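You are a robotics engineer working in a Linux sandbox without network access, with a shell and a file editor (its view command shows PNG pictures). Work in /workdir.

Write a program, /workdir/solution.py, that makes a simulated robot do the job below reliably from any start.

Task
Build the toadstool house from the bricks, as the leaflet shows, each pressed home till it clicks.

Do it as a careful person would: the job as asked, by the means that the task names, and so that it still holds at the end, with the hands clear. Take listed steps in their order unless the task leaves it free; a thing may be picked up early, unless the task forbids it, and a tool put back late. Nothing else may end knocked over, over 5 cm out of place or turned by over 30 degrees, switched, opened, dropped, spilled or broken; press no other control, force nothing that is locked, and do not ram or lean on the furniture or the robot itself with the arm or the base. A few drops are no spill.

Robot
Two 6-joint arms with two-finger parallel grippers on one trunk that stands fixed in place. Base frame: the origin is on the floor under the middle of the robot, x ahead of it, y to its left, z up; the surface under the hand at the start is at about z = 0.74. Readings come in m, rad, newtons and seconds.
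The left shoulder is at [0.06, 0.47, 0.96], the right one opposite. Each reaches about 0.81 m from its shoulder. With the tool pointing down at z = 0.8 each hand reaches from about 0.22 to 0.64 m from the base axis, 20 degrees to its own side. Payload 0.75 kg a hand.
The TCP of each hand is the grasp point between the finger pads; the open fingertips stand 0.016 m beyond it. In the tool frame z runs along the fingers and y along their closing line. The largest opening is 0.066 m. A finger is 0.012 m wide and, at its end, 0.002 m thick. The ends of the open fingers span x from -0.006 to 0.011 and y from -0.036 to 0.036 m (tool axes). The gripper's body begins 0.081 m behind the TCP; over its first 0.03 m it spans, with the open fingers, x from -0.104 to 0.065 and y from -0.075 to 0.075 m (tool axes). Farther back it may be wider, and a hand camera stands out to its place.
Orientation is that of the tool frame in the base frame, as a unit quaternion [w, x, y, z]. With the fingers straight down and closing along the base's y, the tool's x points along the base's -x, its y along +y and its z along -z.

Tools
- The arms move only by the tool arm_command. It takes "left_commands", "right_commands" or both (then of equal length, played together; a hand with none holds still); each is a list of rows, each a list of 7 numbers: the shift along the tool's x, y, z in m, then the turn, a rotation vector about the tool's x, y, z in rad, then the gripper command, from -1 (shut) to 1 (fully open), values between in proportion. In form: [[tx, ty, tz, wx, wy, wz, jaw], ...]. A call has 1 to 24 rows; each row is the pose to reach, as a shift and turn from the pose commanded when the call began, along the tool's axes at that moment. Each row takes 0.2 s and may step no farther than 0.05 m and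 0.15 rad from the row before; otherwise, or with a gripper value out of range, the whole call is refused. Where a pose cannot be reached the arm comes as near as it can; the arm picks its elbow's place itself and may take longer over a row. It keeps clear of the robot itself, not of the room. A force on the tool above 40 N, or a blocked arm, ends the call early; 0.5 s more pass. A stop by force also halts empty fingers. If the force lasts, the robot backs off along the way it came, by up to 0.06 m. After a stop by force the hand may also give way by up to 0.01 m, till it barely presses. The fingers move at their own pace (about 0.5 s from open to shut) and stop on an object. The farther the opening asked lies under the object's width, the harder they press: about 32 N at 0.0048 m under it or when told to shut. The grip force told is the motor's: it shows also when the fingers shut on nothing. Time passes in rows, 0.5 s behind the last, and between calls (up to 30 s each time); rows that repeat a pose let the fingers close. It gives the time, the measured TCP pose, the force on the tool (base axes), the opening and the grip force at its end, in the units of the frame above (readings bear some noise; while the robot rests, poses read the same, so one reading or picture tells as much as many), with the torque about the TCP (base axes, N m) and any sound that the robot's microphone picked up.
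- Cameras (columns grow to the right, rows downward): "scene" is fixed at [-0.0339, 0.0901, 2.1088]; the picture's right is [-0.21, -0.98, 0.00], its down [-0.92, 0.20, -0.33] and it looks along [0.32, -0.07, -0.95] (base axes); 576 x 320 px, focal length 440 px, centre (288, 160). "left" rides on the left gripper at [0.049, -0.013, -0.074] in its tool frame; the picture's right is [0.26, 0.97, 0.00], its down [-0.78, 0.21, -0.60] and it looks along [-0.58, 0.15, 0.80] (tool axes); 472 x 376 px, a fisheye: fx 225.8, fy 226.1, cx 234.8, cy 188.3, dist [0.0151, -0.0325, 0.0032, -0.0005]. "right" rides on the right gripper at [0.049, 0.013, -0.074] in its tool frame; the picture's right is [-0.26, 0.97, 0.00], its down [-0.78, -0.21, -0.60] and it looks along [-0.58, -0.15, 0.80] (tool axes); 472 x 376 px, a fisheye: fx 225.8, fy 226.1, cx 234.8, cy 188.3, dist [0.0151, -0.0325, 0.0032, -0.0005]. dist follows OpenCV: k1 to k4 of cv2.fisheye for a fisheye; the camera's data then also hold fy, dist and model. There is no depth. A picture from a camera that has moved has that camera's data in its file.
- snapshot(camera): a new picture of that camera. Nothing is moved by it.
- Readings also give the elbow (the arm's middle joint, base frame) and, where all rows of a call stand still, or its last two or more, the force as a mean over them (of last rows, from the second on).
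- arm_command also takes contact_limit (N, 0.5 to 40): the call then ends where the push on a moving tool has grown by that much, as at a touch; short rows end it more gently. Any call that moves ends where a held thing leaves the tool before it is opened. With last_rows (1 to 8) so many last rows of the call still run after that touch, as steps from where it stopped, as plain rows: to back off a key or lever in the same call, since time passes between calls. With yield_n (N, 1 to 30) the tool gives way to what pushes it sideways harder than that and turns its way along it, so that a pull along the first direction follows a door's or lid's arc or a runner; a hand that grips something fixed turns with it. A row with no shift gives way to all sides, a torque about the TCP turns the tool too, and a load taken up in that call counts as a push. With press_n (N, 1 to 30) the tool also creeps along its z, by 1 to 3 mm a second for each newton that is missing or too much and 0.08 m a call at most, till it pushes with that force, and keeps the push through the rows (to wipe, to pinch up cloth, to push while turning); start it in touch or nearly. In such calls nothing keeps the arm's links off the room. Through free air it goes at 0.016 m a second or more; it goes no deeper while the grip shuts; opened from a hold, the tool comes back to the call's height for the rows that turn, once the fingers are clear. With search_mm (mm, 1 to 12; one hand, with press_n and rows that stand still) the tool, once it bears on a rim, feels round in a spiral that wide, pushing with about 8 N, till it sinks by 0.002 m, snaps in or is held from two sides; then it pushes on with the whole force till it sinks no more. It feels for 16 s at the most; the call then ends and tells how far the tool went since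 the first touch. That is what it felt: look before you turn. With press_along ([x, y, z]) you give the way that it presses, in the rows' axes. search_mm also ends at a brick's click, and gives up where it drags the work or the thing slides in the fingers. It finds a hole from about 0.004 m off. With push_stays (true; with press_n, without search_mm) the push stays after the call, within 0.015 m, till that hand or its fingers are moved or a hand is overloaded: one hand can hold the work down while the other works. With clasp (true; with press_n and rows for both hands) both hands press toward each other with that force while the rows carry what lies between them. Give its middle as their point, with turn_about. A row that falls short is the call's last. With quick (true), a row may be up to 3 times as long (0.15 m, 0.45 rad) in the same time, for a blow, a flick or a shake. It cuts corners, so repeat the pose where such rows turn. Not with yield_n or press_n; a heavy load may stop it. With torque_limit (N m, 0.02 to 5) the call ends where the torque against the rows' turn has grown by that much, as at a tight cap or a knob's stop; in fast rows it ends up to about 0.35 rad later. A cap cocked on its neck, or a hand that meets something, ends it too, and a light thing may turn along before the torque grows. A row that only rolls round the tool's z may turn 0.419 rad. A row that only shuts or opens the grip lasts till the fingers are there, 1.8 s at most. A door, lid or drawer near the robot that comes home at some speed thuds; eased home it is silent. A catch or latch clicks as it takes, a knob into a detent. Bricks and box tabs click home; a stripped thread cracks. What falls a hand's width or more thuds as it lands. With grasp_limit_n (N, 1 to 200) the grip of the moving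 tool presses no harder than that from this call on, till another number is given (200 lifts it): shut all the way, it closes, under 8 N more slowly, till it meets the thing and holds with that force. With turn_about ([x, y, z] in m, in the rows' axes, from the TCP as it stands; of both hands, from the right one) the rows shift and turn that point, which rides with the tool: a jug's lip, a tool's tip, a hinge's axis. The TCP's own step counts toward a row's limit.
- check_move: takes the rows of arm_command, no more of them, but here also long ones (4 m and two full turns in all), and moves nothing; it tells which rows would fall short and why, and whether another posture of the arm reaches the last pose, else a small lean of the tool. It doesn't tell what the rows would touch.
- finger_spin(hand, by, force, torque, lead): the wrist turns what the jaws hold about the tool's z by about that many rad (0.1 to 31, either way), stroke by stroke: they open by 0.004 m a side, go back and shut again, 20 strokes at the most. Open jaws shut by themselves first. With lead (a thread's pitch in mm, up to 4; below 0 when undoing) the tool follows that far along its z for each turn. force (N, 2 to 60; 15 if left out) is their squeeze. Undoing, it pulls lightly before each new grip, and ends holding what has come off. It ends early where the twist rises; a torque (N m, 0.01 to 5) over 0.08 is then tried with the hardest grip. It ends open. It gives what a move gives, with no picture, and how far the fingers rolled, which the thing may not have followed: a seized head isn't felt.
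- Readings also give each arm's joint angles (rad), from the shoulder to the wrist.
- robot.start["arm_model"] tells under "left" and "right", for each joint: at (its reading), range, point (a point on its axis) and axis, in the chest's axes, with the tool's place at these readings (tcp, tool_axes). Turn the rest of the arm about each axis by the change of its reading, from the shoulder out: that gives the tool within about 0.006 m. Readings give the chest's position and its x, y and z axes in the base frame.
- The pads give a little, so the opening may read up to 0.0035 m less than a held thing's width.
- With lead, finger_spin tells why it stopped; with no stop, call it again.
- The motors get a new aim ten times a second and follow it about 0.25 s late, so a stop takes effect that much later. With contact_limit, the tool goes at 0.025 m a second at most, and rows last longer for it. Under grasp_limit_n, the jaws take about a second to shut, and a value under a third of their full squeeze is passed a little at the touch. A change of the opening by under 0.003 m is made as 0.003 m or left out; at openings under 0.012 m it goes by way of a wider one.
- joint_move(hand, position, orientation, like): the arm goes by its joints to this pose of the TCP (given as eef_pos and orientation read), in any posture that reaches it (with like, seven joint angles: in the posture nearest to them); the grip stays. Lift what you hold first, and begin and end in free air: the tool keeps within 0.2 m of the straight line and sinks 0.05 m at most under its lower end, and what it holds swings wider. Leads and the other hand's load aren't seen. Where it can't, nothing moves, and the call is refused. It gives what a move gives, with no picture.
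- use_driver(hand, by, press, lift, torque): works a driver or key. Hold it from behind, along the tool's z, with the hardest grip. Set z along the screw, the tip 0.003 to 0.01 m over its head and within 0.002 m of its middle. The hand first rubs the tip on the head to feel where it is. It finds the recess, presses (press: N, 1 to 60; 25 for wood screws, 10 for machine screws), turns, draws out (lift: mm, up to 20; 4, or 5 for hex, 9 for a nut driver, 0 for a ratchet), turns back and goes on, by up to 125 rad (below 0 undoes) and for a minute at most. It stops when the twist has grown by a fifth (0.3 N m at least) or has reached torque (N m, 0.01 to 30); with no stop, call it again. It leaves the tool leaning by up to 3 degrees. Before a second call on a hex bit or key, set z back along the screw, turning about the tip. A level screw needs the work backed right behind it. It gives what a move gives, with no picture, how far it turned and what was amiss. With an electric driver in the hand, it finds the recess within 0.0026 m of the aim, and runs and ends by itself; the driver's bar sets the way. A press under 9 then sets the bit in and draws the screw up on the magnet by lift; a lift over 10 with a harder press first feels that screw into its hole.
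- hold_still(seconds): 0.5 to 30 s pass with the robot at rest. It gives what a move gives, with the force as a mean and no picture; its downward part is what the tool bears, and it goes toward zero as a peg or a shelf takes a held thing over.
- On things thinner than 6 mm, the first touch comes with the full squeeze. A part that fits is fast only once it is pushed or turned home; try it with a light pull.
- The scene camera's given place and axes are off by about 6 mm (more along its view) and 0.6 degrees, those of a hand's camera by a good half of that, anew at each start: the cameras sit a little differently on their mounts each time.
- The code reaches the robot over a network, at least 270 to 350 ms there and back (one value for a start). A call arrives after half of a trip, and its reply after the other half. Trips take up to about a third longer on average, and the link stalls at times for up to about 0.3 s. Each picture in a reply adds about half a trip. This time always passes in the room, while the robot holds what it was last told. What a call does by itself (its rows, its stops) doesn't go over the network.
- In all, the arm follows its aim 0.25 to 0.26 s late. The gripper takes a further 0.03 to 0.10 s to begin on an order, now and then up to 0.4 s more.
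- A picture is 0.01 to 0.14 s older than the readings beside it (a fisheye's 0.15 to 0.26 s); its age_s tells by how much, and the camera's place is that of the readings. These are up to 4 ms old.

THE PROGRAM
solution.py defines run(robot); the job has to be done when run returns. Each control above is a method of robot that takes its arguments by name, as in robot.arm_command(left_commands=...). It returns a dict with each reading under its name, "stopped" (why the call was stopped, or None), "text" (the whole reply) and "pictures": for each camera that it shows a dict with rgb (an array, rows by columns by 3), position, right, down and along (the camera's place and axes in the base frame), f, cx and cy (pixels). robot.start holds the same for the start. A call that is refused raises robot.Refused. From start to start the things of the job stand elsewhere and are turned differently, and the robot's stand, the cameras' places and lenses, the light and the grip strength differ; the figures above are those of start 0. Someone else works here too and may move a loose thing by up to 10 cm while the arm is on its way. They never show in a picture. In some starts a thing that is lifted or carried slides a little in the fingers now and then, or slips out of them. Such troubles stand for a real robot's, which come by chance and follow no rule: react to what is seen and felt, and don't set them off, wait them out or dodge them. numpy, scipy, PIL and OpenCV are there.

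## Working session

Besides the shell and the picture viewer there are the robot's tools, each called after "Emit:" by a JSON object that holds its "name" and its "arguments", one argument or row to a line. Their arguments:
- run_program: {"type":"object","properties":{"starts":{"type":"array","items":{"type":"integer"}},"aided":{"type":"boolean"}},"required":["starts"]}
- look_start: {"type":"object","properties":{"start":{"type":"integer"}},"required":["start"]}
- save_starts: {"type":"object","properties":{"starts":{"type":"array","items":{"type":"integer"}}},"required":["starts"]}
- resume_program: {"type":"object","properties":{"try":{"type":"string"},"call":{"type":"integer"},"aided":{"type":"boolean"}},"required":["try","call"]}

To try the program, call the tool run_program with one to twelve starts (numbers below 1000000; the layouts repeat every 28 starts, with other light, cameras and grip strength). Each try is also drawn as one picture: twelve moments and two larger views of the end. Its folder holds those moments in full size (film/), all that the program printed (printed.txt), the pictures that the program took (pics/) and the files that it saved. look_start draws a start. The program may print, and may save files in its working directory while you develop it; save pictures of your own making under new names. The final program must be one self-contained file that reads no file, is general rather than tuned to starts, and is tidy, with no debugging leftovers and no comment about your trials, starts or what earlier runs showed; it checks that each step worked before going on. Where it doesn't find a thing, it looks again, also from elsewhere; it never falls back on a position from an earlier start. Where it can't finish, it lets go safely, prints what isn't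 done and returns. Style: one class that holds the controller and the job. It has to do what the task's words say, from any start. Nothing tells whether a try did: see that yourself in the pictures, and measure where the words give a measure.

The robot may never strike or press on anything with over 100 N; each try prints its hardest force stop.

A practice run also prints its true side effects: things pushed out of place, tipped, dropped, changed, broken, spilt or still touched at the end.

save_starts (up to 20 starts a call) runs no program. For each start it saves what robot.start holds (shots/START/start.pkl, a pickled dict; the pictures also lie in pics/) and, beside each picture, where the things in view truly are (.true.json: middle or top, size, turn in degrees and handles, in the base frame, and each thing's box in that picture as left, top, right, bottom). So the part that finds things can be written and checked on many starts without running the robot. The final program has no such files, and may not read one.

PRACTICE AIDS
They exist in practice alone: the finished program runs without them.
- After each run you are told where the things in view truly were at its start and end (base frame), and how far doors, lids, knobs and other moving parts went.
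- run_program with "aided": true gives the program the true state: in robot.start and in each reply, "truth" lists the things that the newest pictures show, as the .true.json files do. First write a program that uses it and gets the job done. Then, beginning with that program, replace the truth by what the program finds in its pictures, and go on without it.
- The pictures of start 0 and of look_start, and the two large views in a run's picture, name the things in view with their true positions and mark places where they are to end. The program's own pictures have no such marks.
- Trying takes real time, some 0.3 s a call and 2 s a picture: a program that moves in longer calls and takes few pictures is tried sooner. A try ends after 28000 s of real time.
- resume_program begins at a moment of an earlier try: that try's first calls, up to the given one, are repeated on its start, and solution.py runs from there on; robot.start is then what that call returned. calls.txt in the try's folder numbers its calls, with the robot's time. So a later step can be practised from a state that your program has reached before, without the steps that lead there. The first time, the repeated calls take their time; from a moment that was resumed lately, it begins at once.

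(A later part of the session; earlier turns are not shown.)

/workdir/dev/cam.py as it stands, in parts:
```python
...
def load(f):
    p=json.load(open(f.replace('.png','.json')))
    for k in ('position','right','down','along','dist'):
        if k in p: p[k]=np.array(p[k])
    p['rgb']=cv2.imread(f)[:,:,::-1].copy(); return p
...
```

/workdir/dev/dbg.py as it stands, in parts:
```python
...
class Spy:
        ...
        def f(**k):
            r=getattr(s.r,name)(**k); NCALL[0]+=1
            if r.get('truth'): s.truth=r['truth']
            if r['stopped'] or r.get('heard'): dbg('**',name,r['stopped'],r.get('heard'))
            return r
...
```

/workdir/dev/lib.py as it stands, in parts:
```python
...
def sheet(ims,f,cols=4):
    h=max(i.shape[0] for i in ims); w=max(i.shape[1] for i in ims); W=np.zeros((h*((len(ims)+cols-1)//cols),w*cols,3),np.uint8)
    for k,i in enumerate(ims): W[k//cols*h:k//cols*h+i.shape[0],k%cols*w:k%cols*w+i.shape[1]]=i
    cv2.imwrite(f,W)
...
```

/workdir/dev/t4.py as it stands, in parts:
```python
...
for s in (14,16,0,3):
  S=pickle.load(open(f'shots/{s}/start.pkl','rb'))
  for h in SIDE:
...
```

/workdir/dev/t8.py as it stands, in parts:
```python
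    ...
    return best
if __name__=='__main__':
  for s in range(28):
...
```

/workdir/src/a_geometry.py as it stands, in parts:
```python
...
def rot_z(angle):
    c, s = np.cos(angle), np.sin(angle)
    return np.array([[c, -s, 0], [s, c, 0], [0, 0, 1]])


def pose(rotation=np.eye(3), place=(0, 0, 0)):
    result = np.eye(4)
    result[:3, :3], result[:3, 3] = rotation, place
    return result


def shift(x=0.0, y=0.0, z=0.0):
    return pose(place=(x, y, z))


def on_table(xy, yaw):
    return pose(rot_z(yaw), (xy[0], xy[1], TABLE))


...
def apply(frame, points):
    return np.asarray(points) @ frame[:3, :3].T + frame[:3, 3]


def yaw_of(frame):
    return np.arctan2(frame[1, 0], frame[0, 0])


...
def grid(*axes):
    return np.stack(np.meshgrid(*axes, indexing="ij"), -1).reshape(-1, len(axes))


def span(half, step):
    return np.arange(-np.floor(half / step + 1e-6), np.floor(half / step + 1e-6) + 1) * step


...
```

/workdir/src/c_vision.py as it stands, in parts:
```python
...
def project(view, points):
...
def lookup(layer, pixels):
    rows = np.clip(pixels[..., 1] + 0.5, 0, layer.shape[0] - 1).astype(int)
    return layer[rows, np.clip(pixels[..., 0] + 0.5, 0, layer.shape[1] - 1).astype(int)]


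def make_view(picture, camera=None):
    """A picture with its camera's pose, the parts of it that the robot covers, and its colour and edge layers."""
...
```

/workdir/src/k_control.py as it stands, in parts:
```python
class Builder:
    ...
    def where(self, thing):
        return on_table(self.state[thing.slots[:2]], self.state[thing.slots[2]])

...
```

```bash
cd /workdir && cat src/k_control.py dev/dbg.py dev/lib.py dev/e3.py; ls runs/011_start22 runs/011_start22/pics | head -80
```

```text
class Builder:
    """The controller of both arms, what it knows of the table, and the job."""

    def __init__(self, robot):
        self.robot, self.reading = robot, robot.start
        self.state, self.doubt = np.zeros(2 * len(ARM_DOUBT)), np.diag(np.tile(ARM_DOUBT, 2) ** 2)
        self.arms = {hand: Record(aim=None, opening=WIDE, seen_at=self.joints(hand), mount=None, load=None,
                                  slots=np.arange(len(ARM_DOUBT)) + index * len(ARM_DOUBT))
                     for index, hand in enumerate(SIDE)}
        self.bricks, self.house, self.leaflet, self.table = [], None, None, None
        self.clicked = False

    # ------------------------------------------------------------ moving

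    def command(self, control, **arguments):
        self.reading = control(**arguments)
        self.clicked |= "click" in str(self.reading.get("heard"))

    def joints(self, hand):
        side = -SIDE[hand]
        q = np.delete(self.reading[hand + "_joint angles"], 2) * (side, 1, 1, side, 1, side)
        tool, rates = chain(hand, q)
        weights = np.array([5, 5, 5, 0.5, 0.5, 0.5])
        rates, rest = rates * weights[:, None], gap(reading_pose(self.reading, hand), tool) * weights
        return q + np.linalg.solve(rates.T @ rates + np.eye(6), rates.T @ rest)

    def tool(self, hand):
        return true_tool(hand, self.joints(hand), self.state[self.arms[hand].slots])

    def as_read(self, hand, target):
        """What the tool's pose reads when it truly is at the target."""
        errors, plain = self.state[self.arms[hand].slots], target
        for _ in range(3):
            q = joints_for(hand, plain)
            plain = nudged(target, gap(chain(hand, q)[0], true_tool(hand, q, errors)))
        return plain

    def anchor(self, hand):
        """Gives the arm an aim that is known exactly, where it stands in free air."""
        q, side = self.joints(hand), -SIDE[hand]
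        q += leads(hand, q).mean(0)
        tool = chain(hand, q)[0]
        self.command(self.robot.joint_move, hand=hand, position=tool[:3, 3].tolist(),
                     orientation=np.roll(Rotation.from_matrix(tool[:3, :3]).as_quat(), 1).tolist(),
                     like=np.insert(q * (side, 1, 1, side, 1, side), 2, 0).tolist())
        self.arms[hand].aim, self.arms[hand].anchored = q, True

    def send(self, hand, aims, opening=None):
        """Plays joint aims as rows; tells whether they all ran."""
        arm = self.arms[hand]
        arm.opening = arm.opening if opening is None else opening
        aims, frames = list(aims), [chain(hand, arm.aim)[0]]
        while aims:
            frames, rows = frames[-1:], []
            while aims and len(rows) < 24:
                frame = chain(hand, aims[0])[0]
                step = gap(frame, frames[-1])
                if norm(step[:3]) > 0.049 or norm(step[3:]) > 0.148:
                    aims.insert(0, (aims[0] + arm.aim) / 2)
                    continue
                arm.aim, row = aims.pop(0), inverse(frames[0]) @ frame
                frames.append(frame)
                rows.append([*row[:3, 3].tolist(), *turn_of(row).tolist(), 2 * float(arm.opening) / WIDE - 1])
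            self.command(self.robot.arm_command, **{hand + "_commands": rows})
            if self.reading["stopped"]:
                arm.aim, arm.anchored = self.joints(hand), False
                return False
        return True

    def move(self, hand, *targets, pace=0.035, opening=None, push=0.0):
        """Takes the tool through the targets on straight lines, each joint's aim leading it by its friction."""
        path = [self.joints(hand)]
        for target in targets:
            goal = self.as_read(hand, target)
            start, change = path[-1], joints_for(hand, goal) - path[-1]
            line = np.linspace(chain(hand, start)[0][:3, 3], goal[:3, 3], 13)
            path += [joints_for(hand, pose(chain(hand, start + change * i / 12)[0][:3, :3], line[i]))
                     for i in range(1, 13)]
        frames = [chain(hand, q)[0] for q in path]
        steps = np.array([gap(b, a) for a, b in zip(frames, frames[1:])])
        rows = np.r_[0, np.cumsum(np.maximum(norm(steps[:, :3], axis=1) / pace, norm(steps[:, 3:], axis=1) / 0.12))]
        times = rows[-1] - np.r_[0, 0.1, 0.4, np.arange(1, rows[-1])]
        times = times[np.r_[True, times[1:] > 0]][::-1]
        last, aims = path[0], []
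        back, forth = leads(hand, last)
        way = np.clip((self.arms[hand].aim - last - back) / (forth - back), 0.2, 0.8)
        for q in np.transpose([np.interp(times, rows, joint) for joint in np.transpose(path)]):
            moving = np.abs(q - last) > 0.001
            way, last = np.where(moving, q > last, way), np.where(moving, q, last)
            back, forth = leads(hand, q)
            aims.append(q + back + way * (forth - back) + self.strain(hand, q, push))
        return self.send(hand, aims, opening)

    @staticmethod
    def strain(hand, q, push):
        """How far the aims must lead the joints for the tool to push straight down with this force."""
        return -push * chain(hand, q)[1][2] / STIFFNESS

    def rest(self, hand, opening=None):
        """Takes all push off the tool and leaves the joints where they are; then sets the fingers."""
        q, aim = self.joints(hand), self.arms[hand].aim
        easy = q + leads(hand, q).mean(0)
        if np.abs(self.strain(hand, q, 1) @ (aim - easy)) > 0.02 * np.abs(self.strain(hand, q, 1)).sum():
            self.send(hand, [(aim + easy) / 2, easy])
        if opening is not None:
            self.send(hand, [easy], opening)

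    def settle(self, hand, held, goal, tolerance=0.00035):
        """Trims the wrist till the frame held, lowered by the shoulder alone, would land on the goal."""
        extra = np.zeros(3)
        for _ in range(8):
            q = self.joints(hand)
            frame, rates = self.tool(hand) @ held, chain(hand, q)[1]
            rates[:3] += np.cross(rates[3:].T, frame[:3, 3] - self.tool(hand)[:3, 3]).T
            error = gap(goal, frame)
            lower = error[2] / rates[2, 1]
            error -= rates[:, 1] * lower
            rates -= np.outer(rates[:, 1], rates[2] / rates[2, 1])
            trims = np.linalg.solve(rates[[0, 1, 5], 3:], error[[0, 1, 5]])
            sizes = np.abs(trims) * np.r_[norm(rates[:2, 3:5], axis=0), 0.035]
            dbg('settle', np.round(error * U, 2), sizes * 1e3, (self.arms[hand].aim - q) * 1e3)
            if sizes.max() < tolerance:
                break
            back, forth = leads(hand, q)
            aim = q + (back + forth) / 2
            aim[1] = q[1] + forth[1] - 0.005
            if _ > 0:
                stuck = np.abs(q - before)[3:] < 0.001
                extra = np.where(stuck & (sizes > tolerance), extra + 0.002 * np.sign(trims), 0)
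            aim[3:] = np.where(sizes > tolerance, q[3:] + trims + extra + np.where(trims > 0, forth[3:], back[3:]), aim[3:])
            before = q
            if not self.send(hand, [aim]):
                break
        return sizes.max() < 2 * tolerance

    def lower(self, hand, drop, push):
        """Lowers the tool by the shoulder alone, so that the other joints stay trimmed, and on to a light push."""
        q = self.joints(hand)
        back, forth = leads(hand, q)
        start = q + (back + forth) / 2
        start[1] = q[1] + forth[1]
        end = start.copy()
        end[1] += self.strain(hand, q, push)[1] - drop / chain(hand, q)[1][2, 1]
        return self.send(hand, np.linspace(start, end, 4)[1:])

    def press(self, hand, push):
        """Pushes straight down on what the tool already bears on."""
        q = self.joints(hand)
        back, forth = leads(hand, q)
        end = q + (back + forth) / 2 + self.strain(hand, q, push)
        end[1] += (forth - back)[1] / 2
        return self.send(hand, np.linspace(self.arms[hand].aim, end, 4)[1:])

    # ------------------------------------------------------------ seeing

    def look(self, hand):
        """A view from the hand; the arm's local error is forgotten as far as it has moved since the last."""
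        arm, q = self.arms[hand], self.joints(hand)
        kept = np.exp(-norm((q - arm.seen_at) * (1, 1, 1, 1, 1, 0.3)) / 0.5)
        local, arm.seen_at = arm.slots[LOCAL], q
        self.state[local] *= kept
        self.doubt[local] *= kept
        self.doubt[:, local] *= kept
        self.doubt[local, local] += (1.02 - kept ** 2) * ARM_DOUBT[LOCAL] ** 2
        view = make_view(self.robot.snapshot(camera=hand)["pictures"][hand], self.tool(hand) @ arm.mount)
        view.hand = hand
        return view

    def new_thing(self, parts, frame):
        thing = Record(parts=parts, slots=len(self.state) + np.arange(3))
        self.state, self.doubt = np.pad(self.state, (0, 3)), np.pad(self.doubt, (0, 3))
        self.put(thing, frame)
        return thing

    def put(self, thing, frame, doubt=0.02):
        self.state[thing.slots] = *frame[:2, 3], yaw_of(frame)
        self.loosen(thing, doubt)

    def loosen(self, thing, doubt):
        self.doubt[thing.slots, thing.slots] += (doubt * np.array([1, 1, 20])) ** 2

    def where(self, thing):
        return on_table(self.state[thing.slots[:2]], self.state[thing.slots[2]])

    def fuse(self, view, thing, fit):
        """Corrects the arm's errors and the thing's place by a fit, unless it is too far from what was expected."""
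        arm, q = self.arms[view.hand], self.joints(view.hand)
        in_tool = arm.mount @ inverse(view.pose) @ fit.pose
        noise = 4 * np.linalg.inv(fit.information + np.eye(6)) + np.diag([1e-8] * 3 + [1e-6] * 3)
        state = self.state
        for _ in range(2):
            errors = state[arm.slots]
            seen = true_tool(view.hand, q, errors) @ in_tool
            rates = np.zeros((6, len(state)))
            rates[:, arm.slots] = np.transpose([gap(seen, true_tool(view.hand, q, errors + 1e-5 * d) @ in_tool) * 1e5
                                                for d in np.eye(len(errors))])
            rates[[0, 1, 5], thing.slots] = 1
            surprise = gap(seen, on_table(state[thing.slots[:2]], state[thing.slots[2]])) + rates @ (state - self.state)
            spread = rates @ self.doubt @ rates.T + noise
            gain = np.linalg.solve(spread, rates @ self.doubt).T
            state = self.state + gain @ surprise
        oddness = surprise @ np.linalg.solve(spread, surprise)
        dbg('fuse', thing.parts[0].kind, surprise * U, 'chi %.1f match %.2f col %.2f n %d' % (oddness, fit.match, fit.colour, fit.count))
        if oddness > 60:
            return False
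        self.state, self.doubt = state, self.doubt - gain @ spread @ gain.T
        self.doubt = (self.doubt + self.doubt.T) / 2
        view.pose = self.tool(view.hand) @ arm.mount
        return True


import pickle,time
np.set_printoptions(precision=1,suppress=True,linewidth=220)
U=np.array([1e3]*3+[57.3]*3); LOG=[]; TXT=open('trace.txt','w'); NCALL=[0]
def dbg(*a): print('%d|'%NCALL[0],*a,file=TXT,flush=True)
def show(M): return str(M[:3,3]*1e3)+' '+str(np.degrees(turn_of(M)))
class Spy:
    def __init__(s,r): s.r=r; s.start=r.start; s.Refused=r.Refused; s.truth=r.start.get('truth')
    def __getattr__(s,name):
        def f(**k):
            r=getattr(s.r,name)(**k); NCALL[0]+=1
            if r.get('truth'): s.truth=r['truth']
            if r['stopped'] or r.get('heard'): dbg('**',name,r['stopped'],r.get('heard'))
            return r
        return f
import glob,pickle,json,time,sys
for _f in sorted(glob.glob('/workdir/src/[a-z]_*.py')): exec(compile(open(_f).read(),_f,'exec'))
np.set_printoptions(precision=1,suppress=True,linewidth=200)
def overlay(view,items,z=2,box=None,text=''):
    im=cv2.resize(view.lens['rgb'][:,:,::-1],None,fx=z,fy=z,interpolation=cv2.INTER_CUBIC).copy()
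    for it in items:
        parts,frame=it[:2]; others=it[2] if len(it)>2 else (); masked=it[3] if len(it)>3 else True
        e=visible_edges(view,parts,frame,others,masked)
        if len(e)==0: continue
        P,uv,n=across(view,frame,e); off,tr=edge_offsets(view,uv,n,e[:,6],1.5)
        for q,o,t in zip(uv,off,tr):
            q=((q+0.5)*z-0.5).round().astype(int); cv2.circle(im,tuple(map(int,q)),1 if z>2 else 0,(255,255,0) if abs(o)<0.8 and t>0.3 else (255,0,255),-1)
    if box is not None: im=im[max(0,int(box[1]))*z:int(box[3])*z,max(0,int(box[0]))*z:int(box[2])*z].copy()
    if text: cv2.putText(im,text,(2,12),0,0.42,(0,0,0),3); cv2.putText(im,text,(2,12),0,0.42,(0,255,255),1)
    return im
def sheet(ims,f,cols=4):
    h=max(i.shape[0] for i in ims); w=max(i.shape[1] for i in ims); W=np.zeros((h*((len(ims)+cols-1)//cols),w*cols,3),np.uint8)
    for k,i in enumerate(ims): W[k//cols*h:k//cols*h+i.shape[0],k%cols*w:k%cols*w+i.shape[1]]=i
    cv2.imwrite(f,W)
def show(M): return str(M[:3,3]*1e3)+' '+str(np.degrees(turn_of(M)))
KIND={'base plate':'base','two-by-two brick':'2x2','two-by-four brick':'2x4','building plate':'flat','sloped':'slope','arch':'arch','round':'round'}
def kind_of(t): return t['name'].split()[0],[v for k,v in KIND.items() if k in t['name']][0]
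class Exp(Builder):
    def see(s,h,thing,reach=0.012,yaws=(0,),others=(),v=None):
        v=v or s.look(h); g=[s.where(thing)]
        if reach: g+=search(v,thing.parts,g[0],reach,np.radians(yaws),others)
        f=locate(v,thing.parts,g,[.01]*3+[.1]*3,others); s.fuse(v,thing,f); return v
    def held(s,v,parts,H,spread=(.003,.001,.003,.02,.1,.02)):
        f=locate(v,parts,[s.tool(v.hand)@H],spread,masked=False); H=inverse(s.tool(v.hand))@f.pose
        dbg('held',show(H),'match %.2f'%f.match); return H
    def upright(s,h,M,period,like=0):
        return min([M@pose(rot_z(k*period)) for k in range(int(round(2*np.pi/period)))],key=lambda m:abs(joints_for(h,m@pose(DOWN))[5]-like))
    def st(s,h,tag,M): dbg(tag,gap(s.tool(h),M)*U,s.reading[h+'_wrist_force'],s.reading[h+'_gripper_width'],s.reading[h+'_finger_force'])
    def tr(s,name): return [(t['centre'],t['yaw'],t['tilt']) for t in s.robot.truth or [] if name in t['name']]
def run(robot):
    s=Exp(Spy(robot)); h='left'
    for a in SIDE:
        s.arms[a].mount=camera_mount(robot.start['pictures'][a],reading_pose(robot.start,a)); s.anchor(a)
    s.move('right',pose(DOWN,[0.3,-0.45,1.0]))
    house=s.new_thing([part('base','green')],on_table((0.518,0.038),np.radians(-31)))
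    s.move(h,pose(rot_z(-0.7)@DOWN,[0.45,0.1,0.88])); s.see(h,house,0.03,(-6,-3,0,3,6))
    G=grasp_frame(-0.04,0,PLATE_H+0.0003,0,np.radians(15))
    s.move(h,shift(z=0.04)@s.where(house)@G); s.see(h,house)
    s.move(h,shift(z=0.009)@s.where(house)@G,pace=0.015,opening=0.029); s.see(h,house,0); s.st(h,'hover',s.where(house)@G)
    s.settle(h,np.eye(4),s.where(house)@G,0.0006); s.lower(h,(s.tool(h)[2,3]-(s.where(house)@G)[2,3]),3); s.st(h,'down',s.where(house)@G)
    s.send(h,[s.arms[h].aim],0); s.st(h,'shut',s.where(house)@G); s.see(h,house,0); H=inverse(s.tool(h))@s.where(house)
    A=s.where(house); B=on_table((0.395,-0.025),np.radians(-75))
    way=[nudged(A,gap(B,A)*t)@inverse(H) for t in np.linspace(0,1,5)[1:]]
    s.move(h,*way,pace=0.012,push=3); s.st(h,'slid',way[-1]); s.rest(h,0.031); s.put(house,s.tool(h)@H,0.005); s.move(h,shift(z=0.05)@s.tool(h),pace=0.02); s.see(h,house,0.02,(-8,0,8)); dbg(s.tr('base'),show(s.where(house)))
    # capture range
    b=s.new_thing([part('2x2','white')],on_table((0.375,0.091),np.radians(-82))); G=grasp_frame(0,0,0.0065,0,0); per=np.pi/2
    s.move(h,shift(z=0.035)@s.upright(h,s.where(b),per)@G,opening=WIDE); s.see(h,b,0.016,(-10,0,10))
    M=s.upright(h,s.where(b),per); s.move(h,M@G,pace=0.015); s.see(h,b,0); H=inverse(s.tool(h))@s.upright(h,s.where(b),per); s.rest(h,0); H[1,3]=0
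    slot=shift(-0.032,0.016,PLATE_H); tg=lambda: s.where(house)@slot
    s.move(h,shift(z=0.03)@s.tool(h),shift(z=0.03)@tg()@inverse(H))
    rng=np.random.default_rng(0); 
    for i in range(22):
        off=shift(*(rng.uniform(-1,1,2)*0.0016 if i else (0,0)))
        s.move(h,shift(z=0.0075)@tg()@off@inverse(H),pace=0.01)
        s.loosen(house,0.001); v=s.look(h); H=s.held(v,b.parts,H); s.see(h,house,0.005,others=[('2x2',s.tool(h)@H)],v=v)
        s.settle(h,H,tg()@off@shift(z=0.004)); s.lower(h,gap(s.tool(h)@H,tg())[2]-0.004,7)
        R=inverse(tg())@s.tool(h)@H; dbg('TRY',np.round(off[:2,3]*1e3,2).tolist(),np.round(gap(R,np.eye(4))*U,2).tolist(),s.reading[h+'_wrist_force'])
        if s.clicked: break
        s.move(h,shift(z=0.014)@s.tool(h),pace=0.01)
    if not s.clicked:
        off=shift(0.002,0.0015); s.move(h,shift(z=0.0075)@tg()@off@inverse(H),pace=0.01); s.loosen(house,0.001); v=s.look(h); H=s.held(v,b.parts,H); s.see(h,house,0.005,others=[('2x2',s.tool(h)@H)],v=v)
        s.settle(h,H,tg()@off@shift(z=0.004)); s.lower(h,gap(s.tool(h)@H,tg())[2]-0.004,2); dbg('pre',gap(inverse(tg())@s.tool(h)@H,np.eye(4))*U); dbg('CALL',NCALL)
        s.command(s.robot.arm_command,left_commands=[[0]*6+[-1]]*4,press_n=20,search_mm=4,press_along=(s.tool(h)[:3,:3].T@-UP).tolist()); dbg([l for l in s.reading['text'].split('\n') if not l.startswith(('left_','right','chest'))])
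        dbg('post',gap(inverse(tg())@s.tool(h)@H,np.eye(4))*U); s.look(h); dbg(s.tr('base'),s.tr('white two-by-two b'))
        s.arms[h].aim=s.joints(h)+0; s.command(s.robot.arm_command,left_commands=[[0,0,-0.015,0,0,0,-1]]*2)
    else: s.rest(h,0.05)
    s.command(s.robot.arm_command,left_commands=[[0]*6+[0.5],[0,0,-0.03,0,0,0,0.5]])
runs/011_start22:
calls.txt
film
film.png
pics
printed.txt
solution.py
trace.txt

runs/011_start22/pics:
000_left.json
000_left.png
000_right.json
000_right.png
000_scene.json
000_scene.png
006_left.json
006_left.png
009_left.json
009_left.png
011_left.json
011_left.png
016_left.json
016_left.png
021_left.json
021_left.png
023_left.json
023_left.png
026_left.json
026_left.png
031_left.json
031_left.png
044_left.json
044_left.png
051_left.json
051_left.png
058_left.json
058_left.png
066_left.json
066_left.png
072_left.json
072_left.png
079_left.json
079_left.png
088_left.json
088_left.png
096_left.json
096_left.png
104_left.json
104_left.png
115_left.json
115_left.png
129_left.json
129_left.png
143_left.json
143_left.png
156_left.json
156_left.png
170_left.json
170_left.png
183_left.json
183_left.png
197_left.json
197_left.png
205_left.json
205_left.png
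216_left.json
216_left.png
230_left.json
230_left.png
243_left.json
243_left.png
251_left.json
251_left.png
264_left.json
264_left.png
276_left.json
276_left.png
```

```bash
cd /workdir && cat dev/mont.py; head -20 runs/011_start22/trace.txt; python -c "
import cv2,numpy as np
ims=[cv2.imread('runs/011_start22/pics/%s_left.png'%k) for k in ('000','006','009','011','016','021')]
cv2.imwrite('/tmp/m.png',np.vstack([np.hstack(ims[:3]),np.hstack(ims[3:])]))"; cat runs/011_start22/printed.txt | head -30
```

```text
import sys,glob
from PIL import Image, ImageDraw
out=sys.argv[1]; cols=int(sys.argv[2]); sc=float(sys.argv[3]); fs=sys.argv[4:]
ims=[Image.open(f).convert('RGB') for f in fs]
w,h=int(ims[0].size[0]*sc),int(ims[0].size[1]*sc)
W=Image.new('RGB',(w*cols,h*((len(fs)+cols-1)//cols)))
for i,(f,im) in enumerate(zip(fs,ims)):
    im=im.resize((w,h),Image.LANCZOS); ImageDraw.Draw(im).text((2,2),f.split('/')[-1][:-4],fill=(255,255,0))
    W.paste(im,((i%cols)*w,(i//cols)*h))
W.save(out)
5| fuse base [ -6.2 -10.    0.9  -3.8   1.9  -1.3] chi 5.0 match 0.51 col 1.00 n 1100
7| fuse base [-13.6 -11.3   1.1   0.5   0.1   0.9] chi 56.3 match 0.22 col 0.35 n 1028
9| fuse base [ 0.7  0.2  1.   0.1 -1.8  0.8] chi 7.3 match 0.07 col 0.17 n 751
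9| hover [-1.7  0.5  7.7  0.2  0.4 -0.4] [0.3, -0.4, 2.4] 0.0292 0.0
9| settle [ 3.4 -2.2  0.  -0.7 -0.9  0.4] [1.  4.  0.4] [-1.9 -3.5 -4.4  2.5 -5.1 -9.3]
10| settle [ 0.1 -0.5  0.  -0.2  0.1  0.5] [0.3 0.4 0.3] [  0.1 -12.2  -5.6  -1.6  -7.5   3.1]
11| down [-0.8  1.3 -4.   0.5  0.1 -0.5] [-3.6, 4.3, 2.5] 0.0292 0.1
12| shut [-0.9  1.4 -4.2  0.5  0.1 -0.5] [0.1, -0.2, 2.8] 0.0 17.1
13| fuse base [-0.6  0.3  1.7 -1.5  0.3 -0.2] chi 1.7 match 0.03 col -0.01 n 285
14| slid [ 0.4  3.   0.2  0.5 -0.   0. ] [4.6, -5.1, -2.1] 0.0 17.4
17| fuse base [16.7 -9.6 -0.2 -0.   1.3  8.8] chi 14.9 match 0.04 col 0.02 n 859
17| [([0.513, -0.032, 0.745], -31.0, 0)] [399.3 -38.9 740. ] [  0.    0.  -67.4]
19| fuse 2x2 [-1.4 -2.7  1.3 -0.6  1.2 -9. ] chi 1.4 match 0.55 col 0.94 n 173
21| fuse 2x2 [ 0.8  0.8  0.3 -1.   1.4 -0.2] chi 7.0 match 0.73 col 0.96 n 171
25| held [ 3.  -0.1 21.2] [ -0.1 179.2   2.6] match 0.71
25| fuse base [ 4.7  1.8 -1.2  0.7 -1.2 -0.1] chi 8.5 match 0.06 col 0.13 n 649
25| settle [ 6.3 -1.2  0.   0.6 -1.4 -0.2] [4.4 4.7 0. ] [  1.2 -10.1  -6.    2.3  -7.   -3.4]
26| settle [0.4 1.5 0.  1.2 0.1 0.2] [1.2 0.9 0.2] [  0.  -13.4  -2.7   5.9  -3.7  -3.8]
27| settle [0.7 0.7 0.  1.1 0.  0.2] [1.  0.1 0.2] [ -0.3 -11.9  -9.7   6.3   7.   -0.7]
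28| settle [-0.8 -0.5  0.   0.8  0.4  0.3] [0.9 0.  0.2] [ -0.4 -11.7  -6.   -0.7  -1.4  -0.9]
```

View /tmp/m.png

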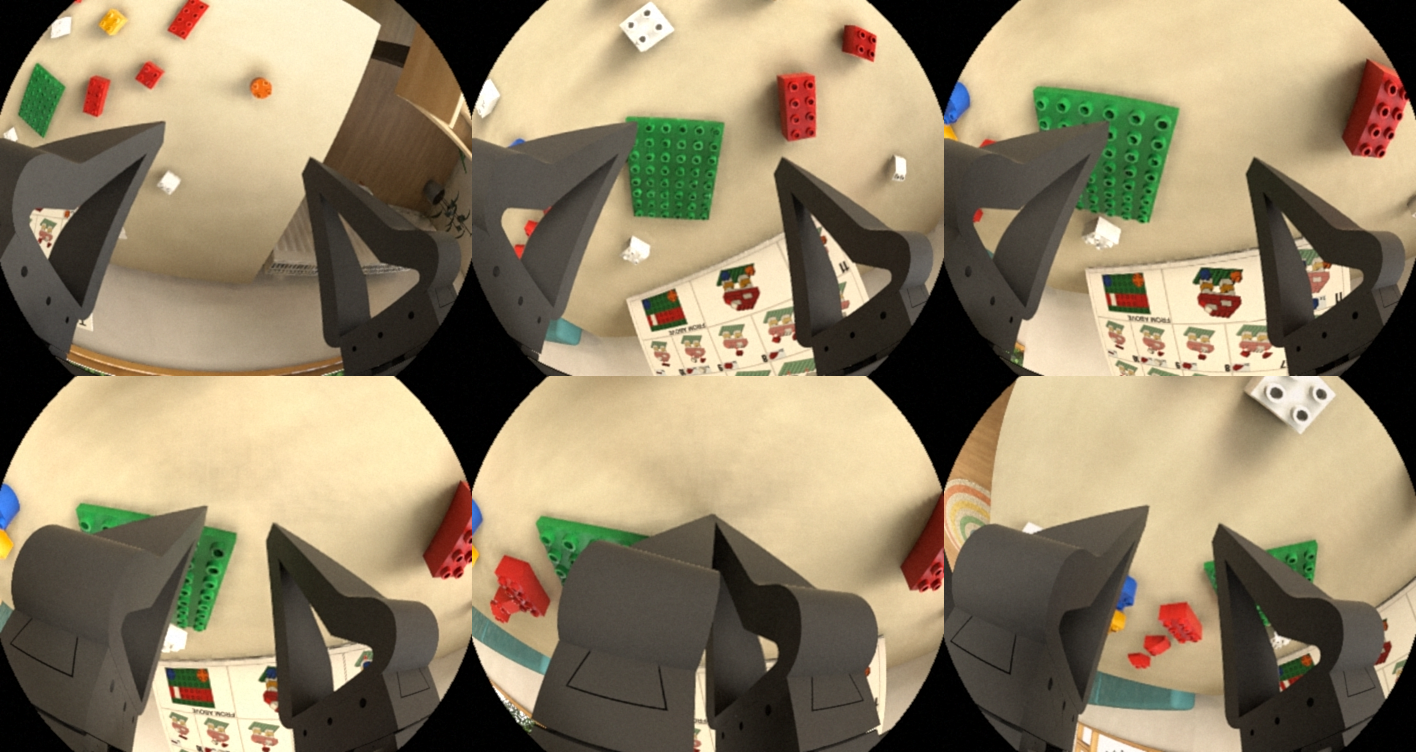

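View /workdir/runs/011_start22/film.png

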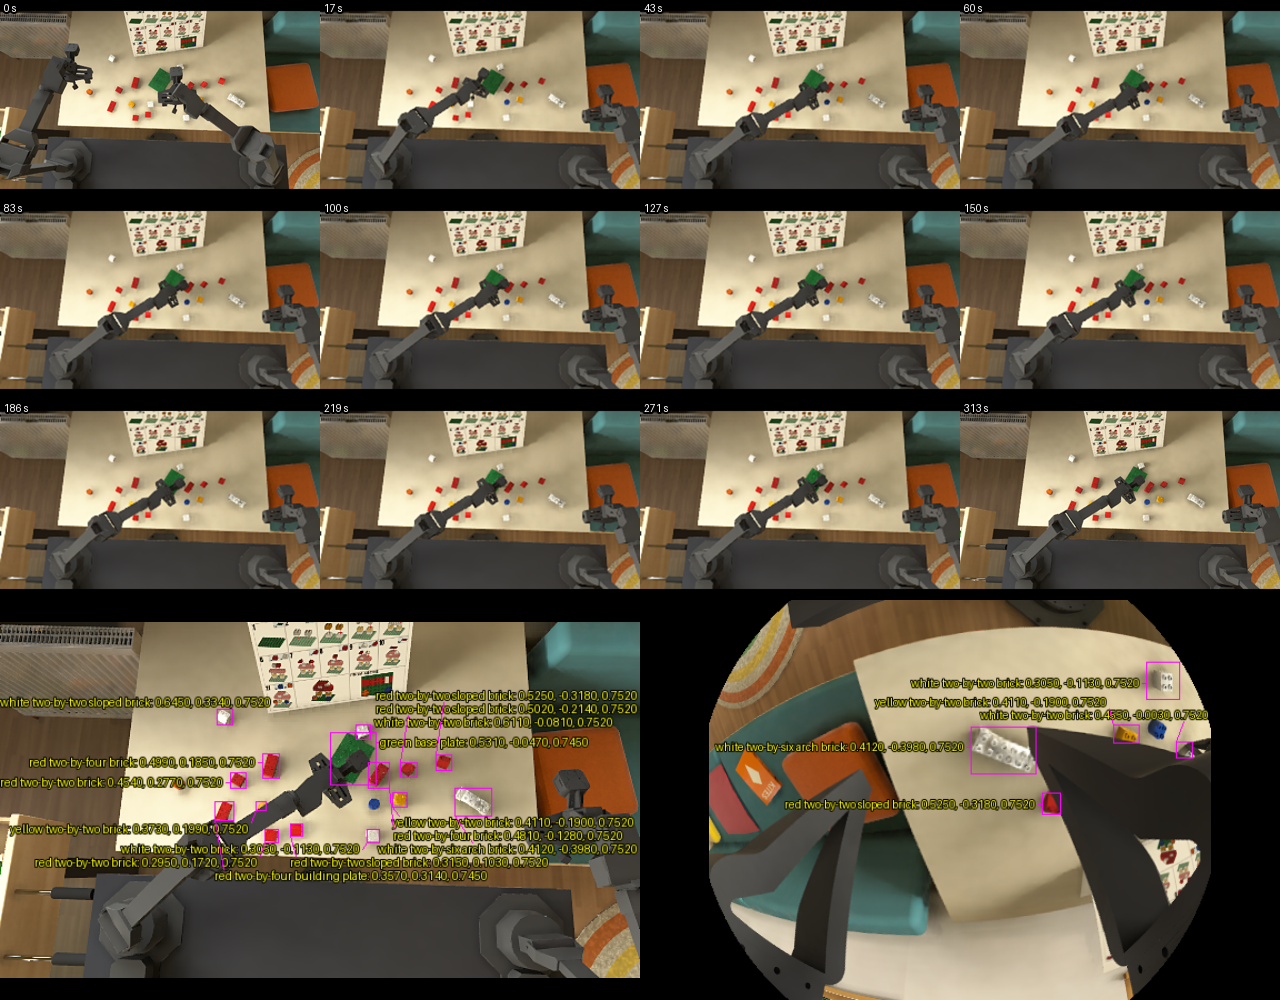

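Emit:
{"name": "save_starts", "arguments": {
  "starts": [900001,900002,900003,900004,900005,900006,900007,900008,900009,900010,900011,900012]
}}

```text
shots/900001: start.pkl, pics/000_scene.true.json, pics/000_right.true.json, pics/000_left.true.json
shots/900002: start.pkl, pics/000_scene.true.json, pics/000_right.true.json, pics/000_left.true.json
shots/900003: start.pkl, pics/000_scene.true.json, pics/000_right.true.json, pics/000_left.true.json
shots/900004: start.pkl, pics/000_scene.true.json, pics/000_right.true.json, pics/000_left.true.json
shots/900005: start.pkl, pics/000_scene.true.json, pics/000_right.true.json, pics/000_left.true.json
shots/900006: start.pkl, pics/000_scene.true.json, pics/000_right.true.json, pics/000_left.true.json
shots/900007: start.pkl, pics/000_scene.true.json, pics/000_right.true.json, pics/000_left.true.json
shots/900008: start.pkl, pics/000_scene.true.json, pics/000_right.true.json, pics/000_left.true.json
shots/900009: start.pkl, pics/000_scene.true.json, pics/000_right.true.json, pics/000_left.true.json
shots/900010: start.pkl, pics/000_scene.true.json, pics/000_right.true.json, pics/000_left.true.json
shots/900011: start.pkl, pics/000_scene.true.json, pics/000_right.true.json, pics/000_left.true.json
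shots/900012: start.pkl, pics/000_scene.true.json, pics/000_right.true.json, pics/000_left.true.json
```

```bash
cd /workdir && ls shots | tr '\n' ' '; ls shots/0 shots/0/pics; python dev/mont.py /tmp/m.png 4 0.62 $(for s in 1 2 3 4 5 6 7 8 900001 900002 900003 900004 900005 900006 900007 900008 900009 900010 900011 900012; do ls shots/$s/pics/*scene.png; done)
```

```text
0 1 10 11 12 13 14 15 16 17 18 19 2 20 21 22 23 24 25 26 27 3 4 5 6 7 8 9 900001 900002 900003 900004 900005 900006 900007 900008 900009 900010 900011 900012 shots/0:
pics
start.pkl

shots/0/pics:
000_left.json
000_left.png
000_left.true.json
000_right.json
000_right.png
000_right.true.json
000_scene.json
000_scene.png
000_scene.true.json
```

View /tmp/m.png

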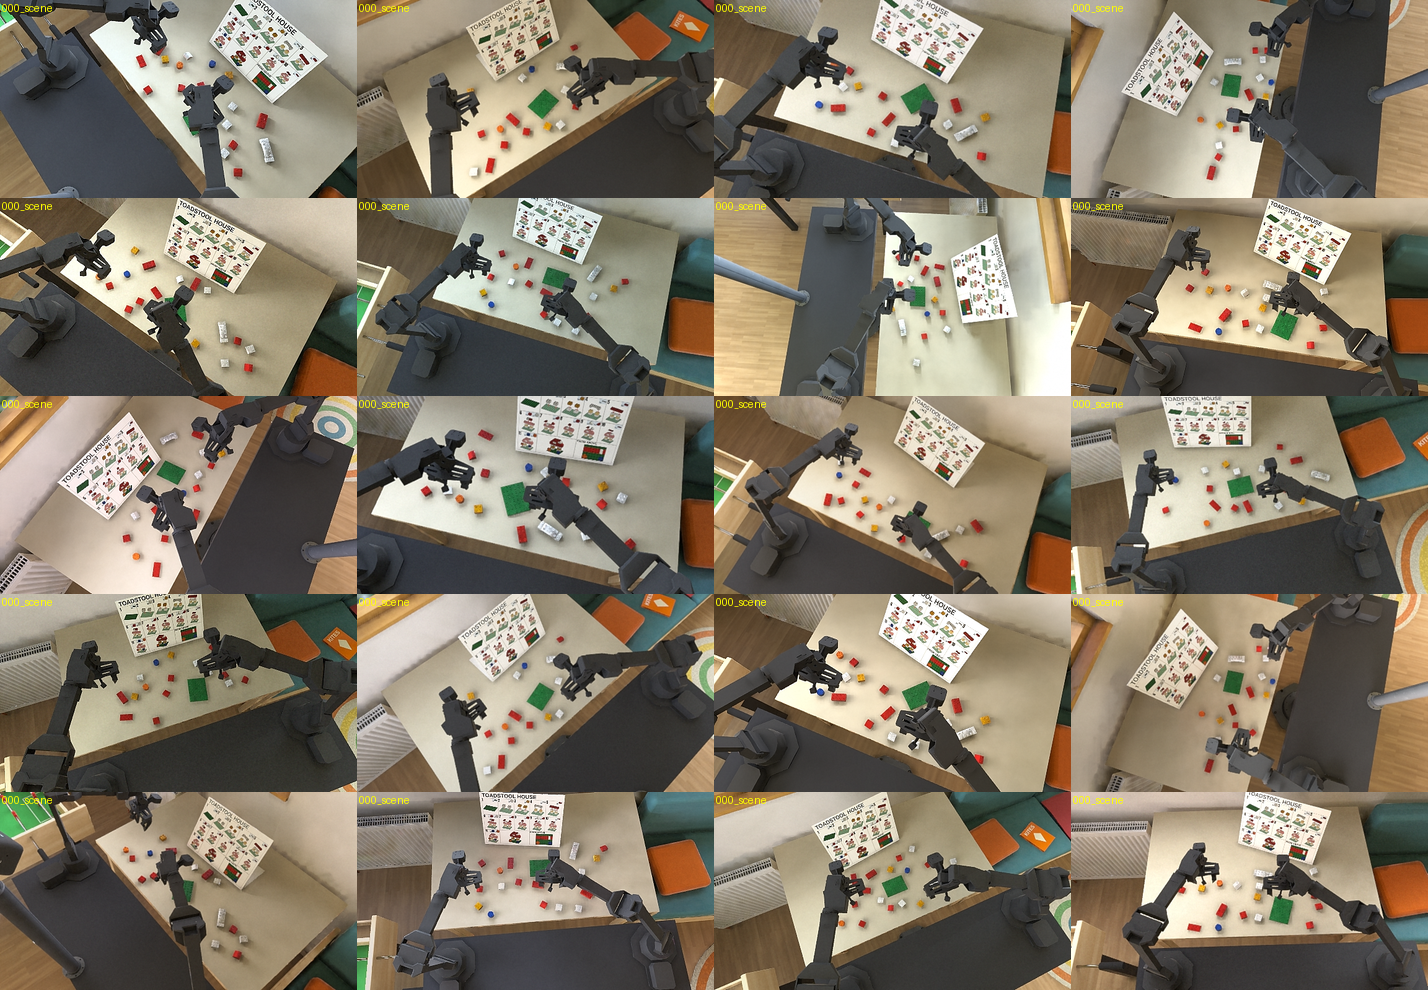

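```bash
cd /workdir && cat > /tmp/lf.py <<'E'
exec(open('dev/lib.py').read())
SHEET=np.array([0.425,0.30]); LEAN=np.radians(30)
def on_sheet(points): return np.c_[points[:,1]*np.sin(LEAN),points[:,0],points[:,1]*np.cos(LEAN)]
def find_leaflet(view):
    grey=view.image.min(2); paper=cv2.morphologyEx(grey,cv2.MORPH_CLOSE,np.ones((13,13),np.uint8))
    ink=cv2.GaussianBlur(((grey<0.8*paper)&(paper>0.75*view.table.min())&view.clear).astype(np.float32),(0,0),3)
    flat=grid(span(0.25,0.025),span(0.175,0.025)); beyond=(np.abs(flat)-SHEET/2).max(1); keep=np.abs(beyond+0.005)>0.009
    pts=on_sheet(flat[keep]+(0,SHEET[1]/2)); w=np.where(beyond[keep]<0,1.0,-1.0)
    best=on_table((0.7,0.05),0)
    for reach,step,sw in ((0.36,0.03,0.8),(0.03,0.005,0.12)):
        moves=grid(span(reach,step),span(reach,step),[0]); found=[]
        for yaw in span(sw,sw/5):
            fr=best@pose(rot_z(yaw)); px=project(view,apply(fr,pts)+moves[:,None])
            sc=((lookup(ink,px).clip(0,0.3)-0.08)*lookup(view.clear,px))@w
            found.append((sc.max(),shift(*moves[sc.argmax()])@fr))
        s,best=max(found,key=lambda e:e[0])
    return best,s,ink
if __name__=='__main__':
  ims=[]
  for s in list(range(28))+list(range(900001,900013)):
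    st=pickle.load(open(f'shots/{s}/start.pkl','rb')); v=make_view(st['pictures']['scene']); t=time.time(); f,sc,ink=find_leaflet(v)
    c=project(v,apply(f,on_sheet(np.array([[-1,0],[1,0],[1,2],[-1,2]])*SHEET/2)))
    im=v.lens['rgb'][:,:,::-1].copy(); cv2.polylines(im,[c.round().astype(np.int32)],True,(255,0,255),1)
    m=c.mean(0).astype(int); im=cv2.copyMakeBorder(im,200,200,200,200,0)[m[1]+200-85:m[1]+200+95,m[0]+200-105:m[0]+200+105].copy(); cv2.putText(im,f'{s} {sc:.0f}',(2,12),0,0.4,(0,255,255)); ims.append(im)
    print(s,(f[:2,3]*1e3).round(),round(np.degrees(yaw_of(f))),end=' | ')
  print(time.time()-t); sheet(ims,'/tmp/m.png',8)
E
python /tmp/lf.py
```

```text
0 [675. 135.] -16 | 1 [655. -20.] -2 | 2 [680. -60.] 6 | 3 [640. 115.] -17 | 4 [710. 140.] -17 | 5 [715.  85.] 2 | 6 [635.  95.] -6 | 7 [710. 130.] 1 | 8 [685. -50.] -2 | 9 [655. -50.] 0 | 10 [635. 125.] 6 | 11 [620.   0.] -6 | 12 [705. -35.] -6 | 13 [670. -70.] -6 | 14 [655. 120.] 4 | 15 [660.  10.] -2 | 16 [670.   0.] 8 | 17 [660.  95.] 16 | 18 [775. 125.] 7 | 19 [705.  70.] 7 | 20 [650. 120.] 14 | 21 [710.  50.] -4 | 22 [670. -10.] 6 | 23 [670. 215.] -9 | 24 [770. -95.] 1 | 25 [615. 130.] -5 | 26 [630. -70.] 1 | 27 [715.  60.] -20 | 900001 [665. 115.] -24 | 900002 [640. -75.] 0 | 900003 [690.  35.] -17 | 900004 [695. 140.] -16 | 900005 [645.   5.] -6 | 900006 [660. -55.] 4 | 900007 [645. 115.] -18 | 900008 [690. 130.] -17 | 900009 [630.  65.] 0 | 900010 [675. 120.] -7 | 900011 [700. 140.] 1 | 900012 [690. -30.] -16 | 0.11531758308410645
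```

View /tmp/m.png

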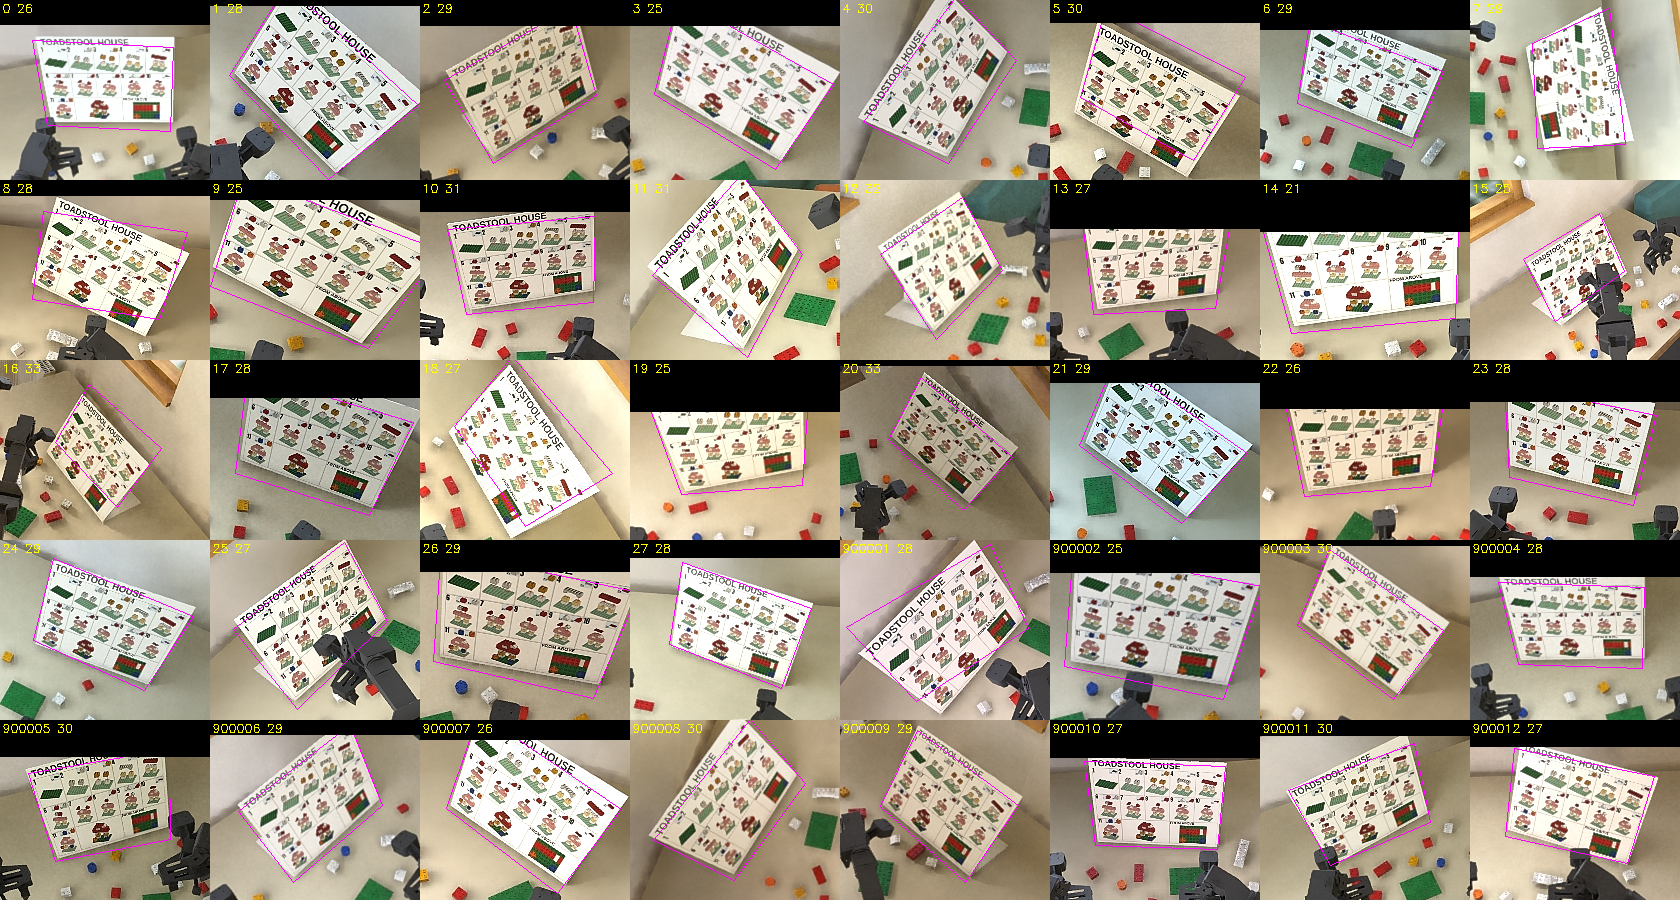

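```bash
cd /workdir && python - <<'E'
s=open('/tmp/lf.py').read()
a=s.index('def find_leaflet'); b=s.index("if __name__")
s=s[:a]+'''def find_leaflet(view):
    grey=view.image.min(2); paper=cv2.morphologyEx(grey,cv2.MORPH_CLOSE,np.ones((27,27),np.uint8))
    ink=cv2.GaussianBlur(((grey<0.65*paper)&view.clear).astype(np.float32),(0,0),4).clip(0,0.2)-0.06
    light=cv2.GaussianBlur(np.log(view.image[...,2]+20),(0,0),1)
    flat=grid(span(0.25,0.025),span(0.175,0.025)); beyond=(np.abs(flat)-SHEET/2).max(1); keep=np.abs(beyond+0.005)>0.009
    pts=on_sheet(flat[keep]+(0,SHEET[1]/2)); w=np.where(beyond[keep]<0,1.0,-1.0)
    t=np.linspace(-1,1,20); ring=np.vstack([np.c_[t,0*t+k] for k in (-1,1)]+[np.c_[0*t+k,t] for k in (-1,1)])
    rims=[on_sheet(ring*(SHEET/2+d)+(0,SHEET[1]/2)) for d in (-0.006,0.006)]
    best=on_table((0.7,0.05),0)
    for reach,step,sw,k in ((0.36,0.02,0.8,0),(0.05,0.005,0.24,1),(0.008,0.002,0.03,1)):
        moves=grid(span(reach,step),span(reach,step),[0]); found=[]
        for yaw in span(sw,sw/8):
            fr=best@pose(rot_z(yaw)); px=project(view,apply(fr,pts)+moves[:,None])
            sc=(lookup(ink,px)*lookup(view.clear,px))@w
            if k:
                a,b=(project(view,apply(fr,r)+moves[:,None]) for r in rims)
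                sc+=((lookup(light,a)-lookup(light,b)).clip(-0.15,0.15)*lookup(view.clear,a)*lookup(view.clear,b)).sum(1)*1.5
            found.append((sc.max(),shift(*moves[sc.argmax()])@fr))
        s,best=max(found,key=lambda e:e[0])
    return best,s,ink
'''+s[b:]
open('/tmp/lf.py','w').write(s)
E
python /tmp/lf.py
```

```text
0 [698. 120.] -13 | 1 [682. -16.] -1 | 2 [700. -66.] 5 | 3 [665. 110.] -16 | 4 [737. 124.] -15 | 5 [658.  75.] 2 | 6 [673.  96.] -6 | 7 [708. 120.] 8 | 8 [687. -21.] -22 | 9 [685. -28.] -6 | 10 [665. 122.] 9 | 11 [645. -24.] -7 | 12 [737. -72.] -7 | 13 [701. -82.] -1 | 14 [683. 117.] 7 | 15 [647.   4.] 2 | 16 [602. -28.] 4 | 17 [693. 102.] 13 | 18 [732. 115.] 1 | 19 [740.  65.] 13 | 20 [678. 128.] 17 | 21 [735.  47.] -4 | 22 [698. -22.] 10 | 23 [703. 221.] -11 | 24 [780. -99.] 6 | 25 [635. 117.] -8 | 26 [658. -80.] 4 | 27 [722.  50.] -17 | 900001 [642.  98.] -7 | 900002 [670. -80.] 2 | 900003 [715.  28.] -17 | 900004 [715. 130.] -13 | 900005 [675.  -4.] -2 | 900006 [682. -58.] 5 | 900007 [672. 110.] -16 | 900008 [717. 114.] -14 | 900009 [654.  73.] 2 | 900010 [683. 115.] -7 | 900011 [723. 136.] 6 | 900012 [700. -33.] -21 | 0.4616820812225342
```

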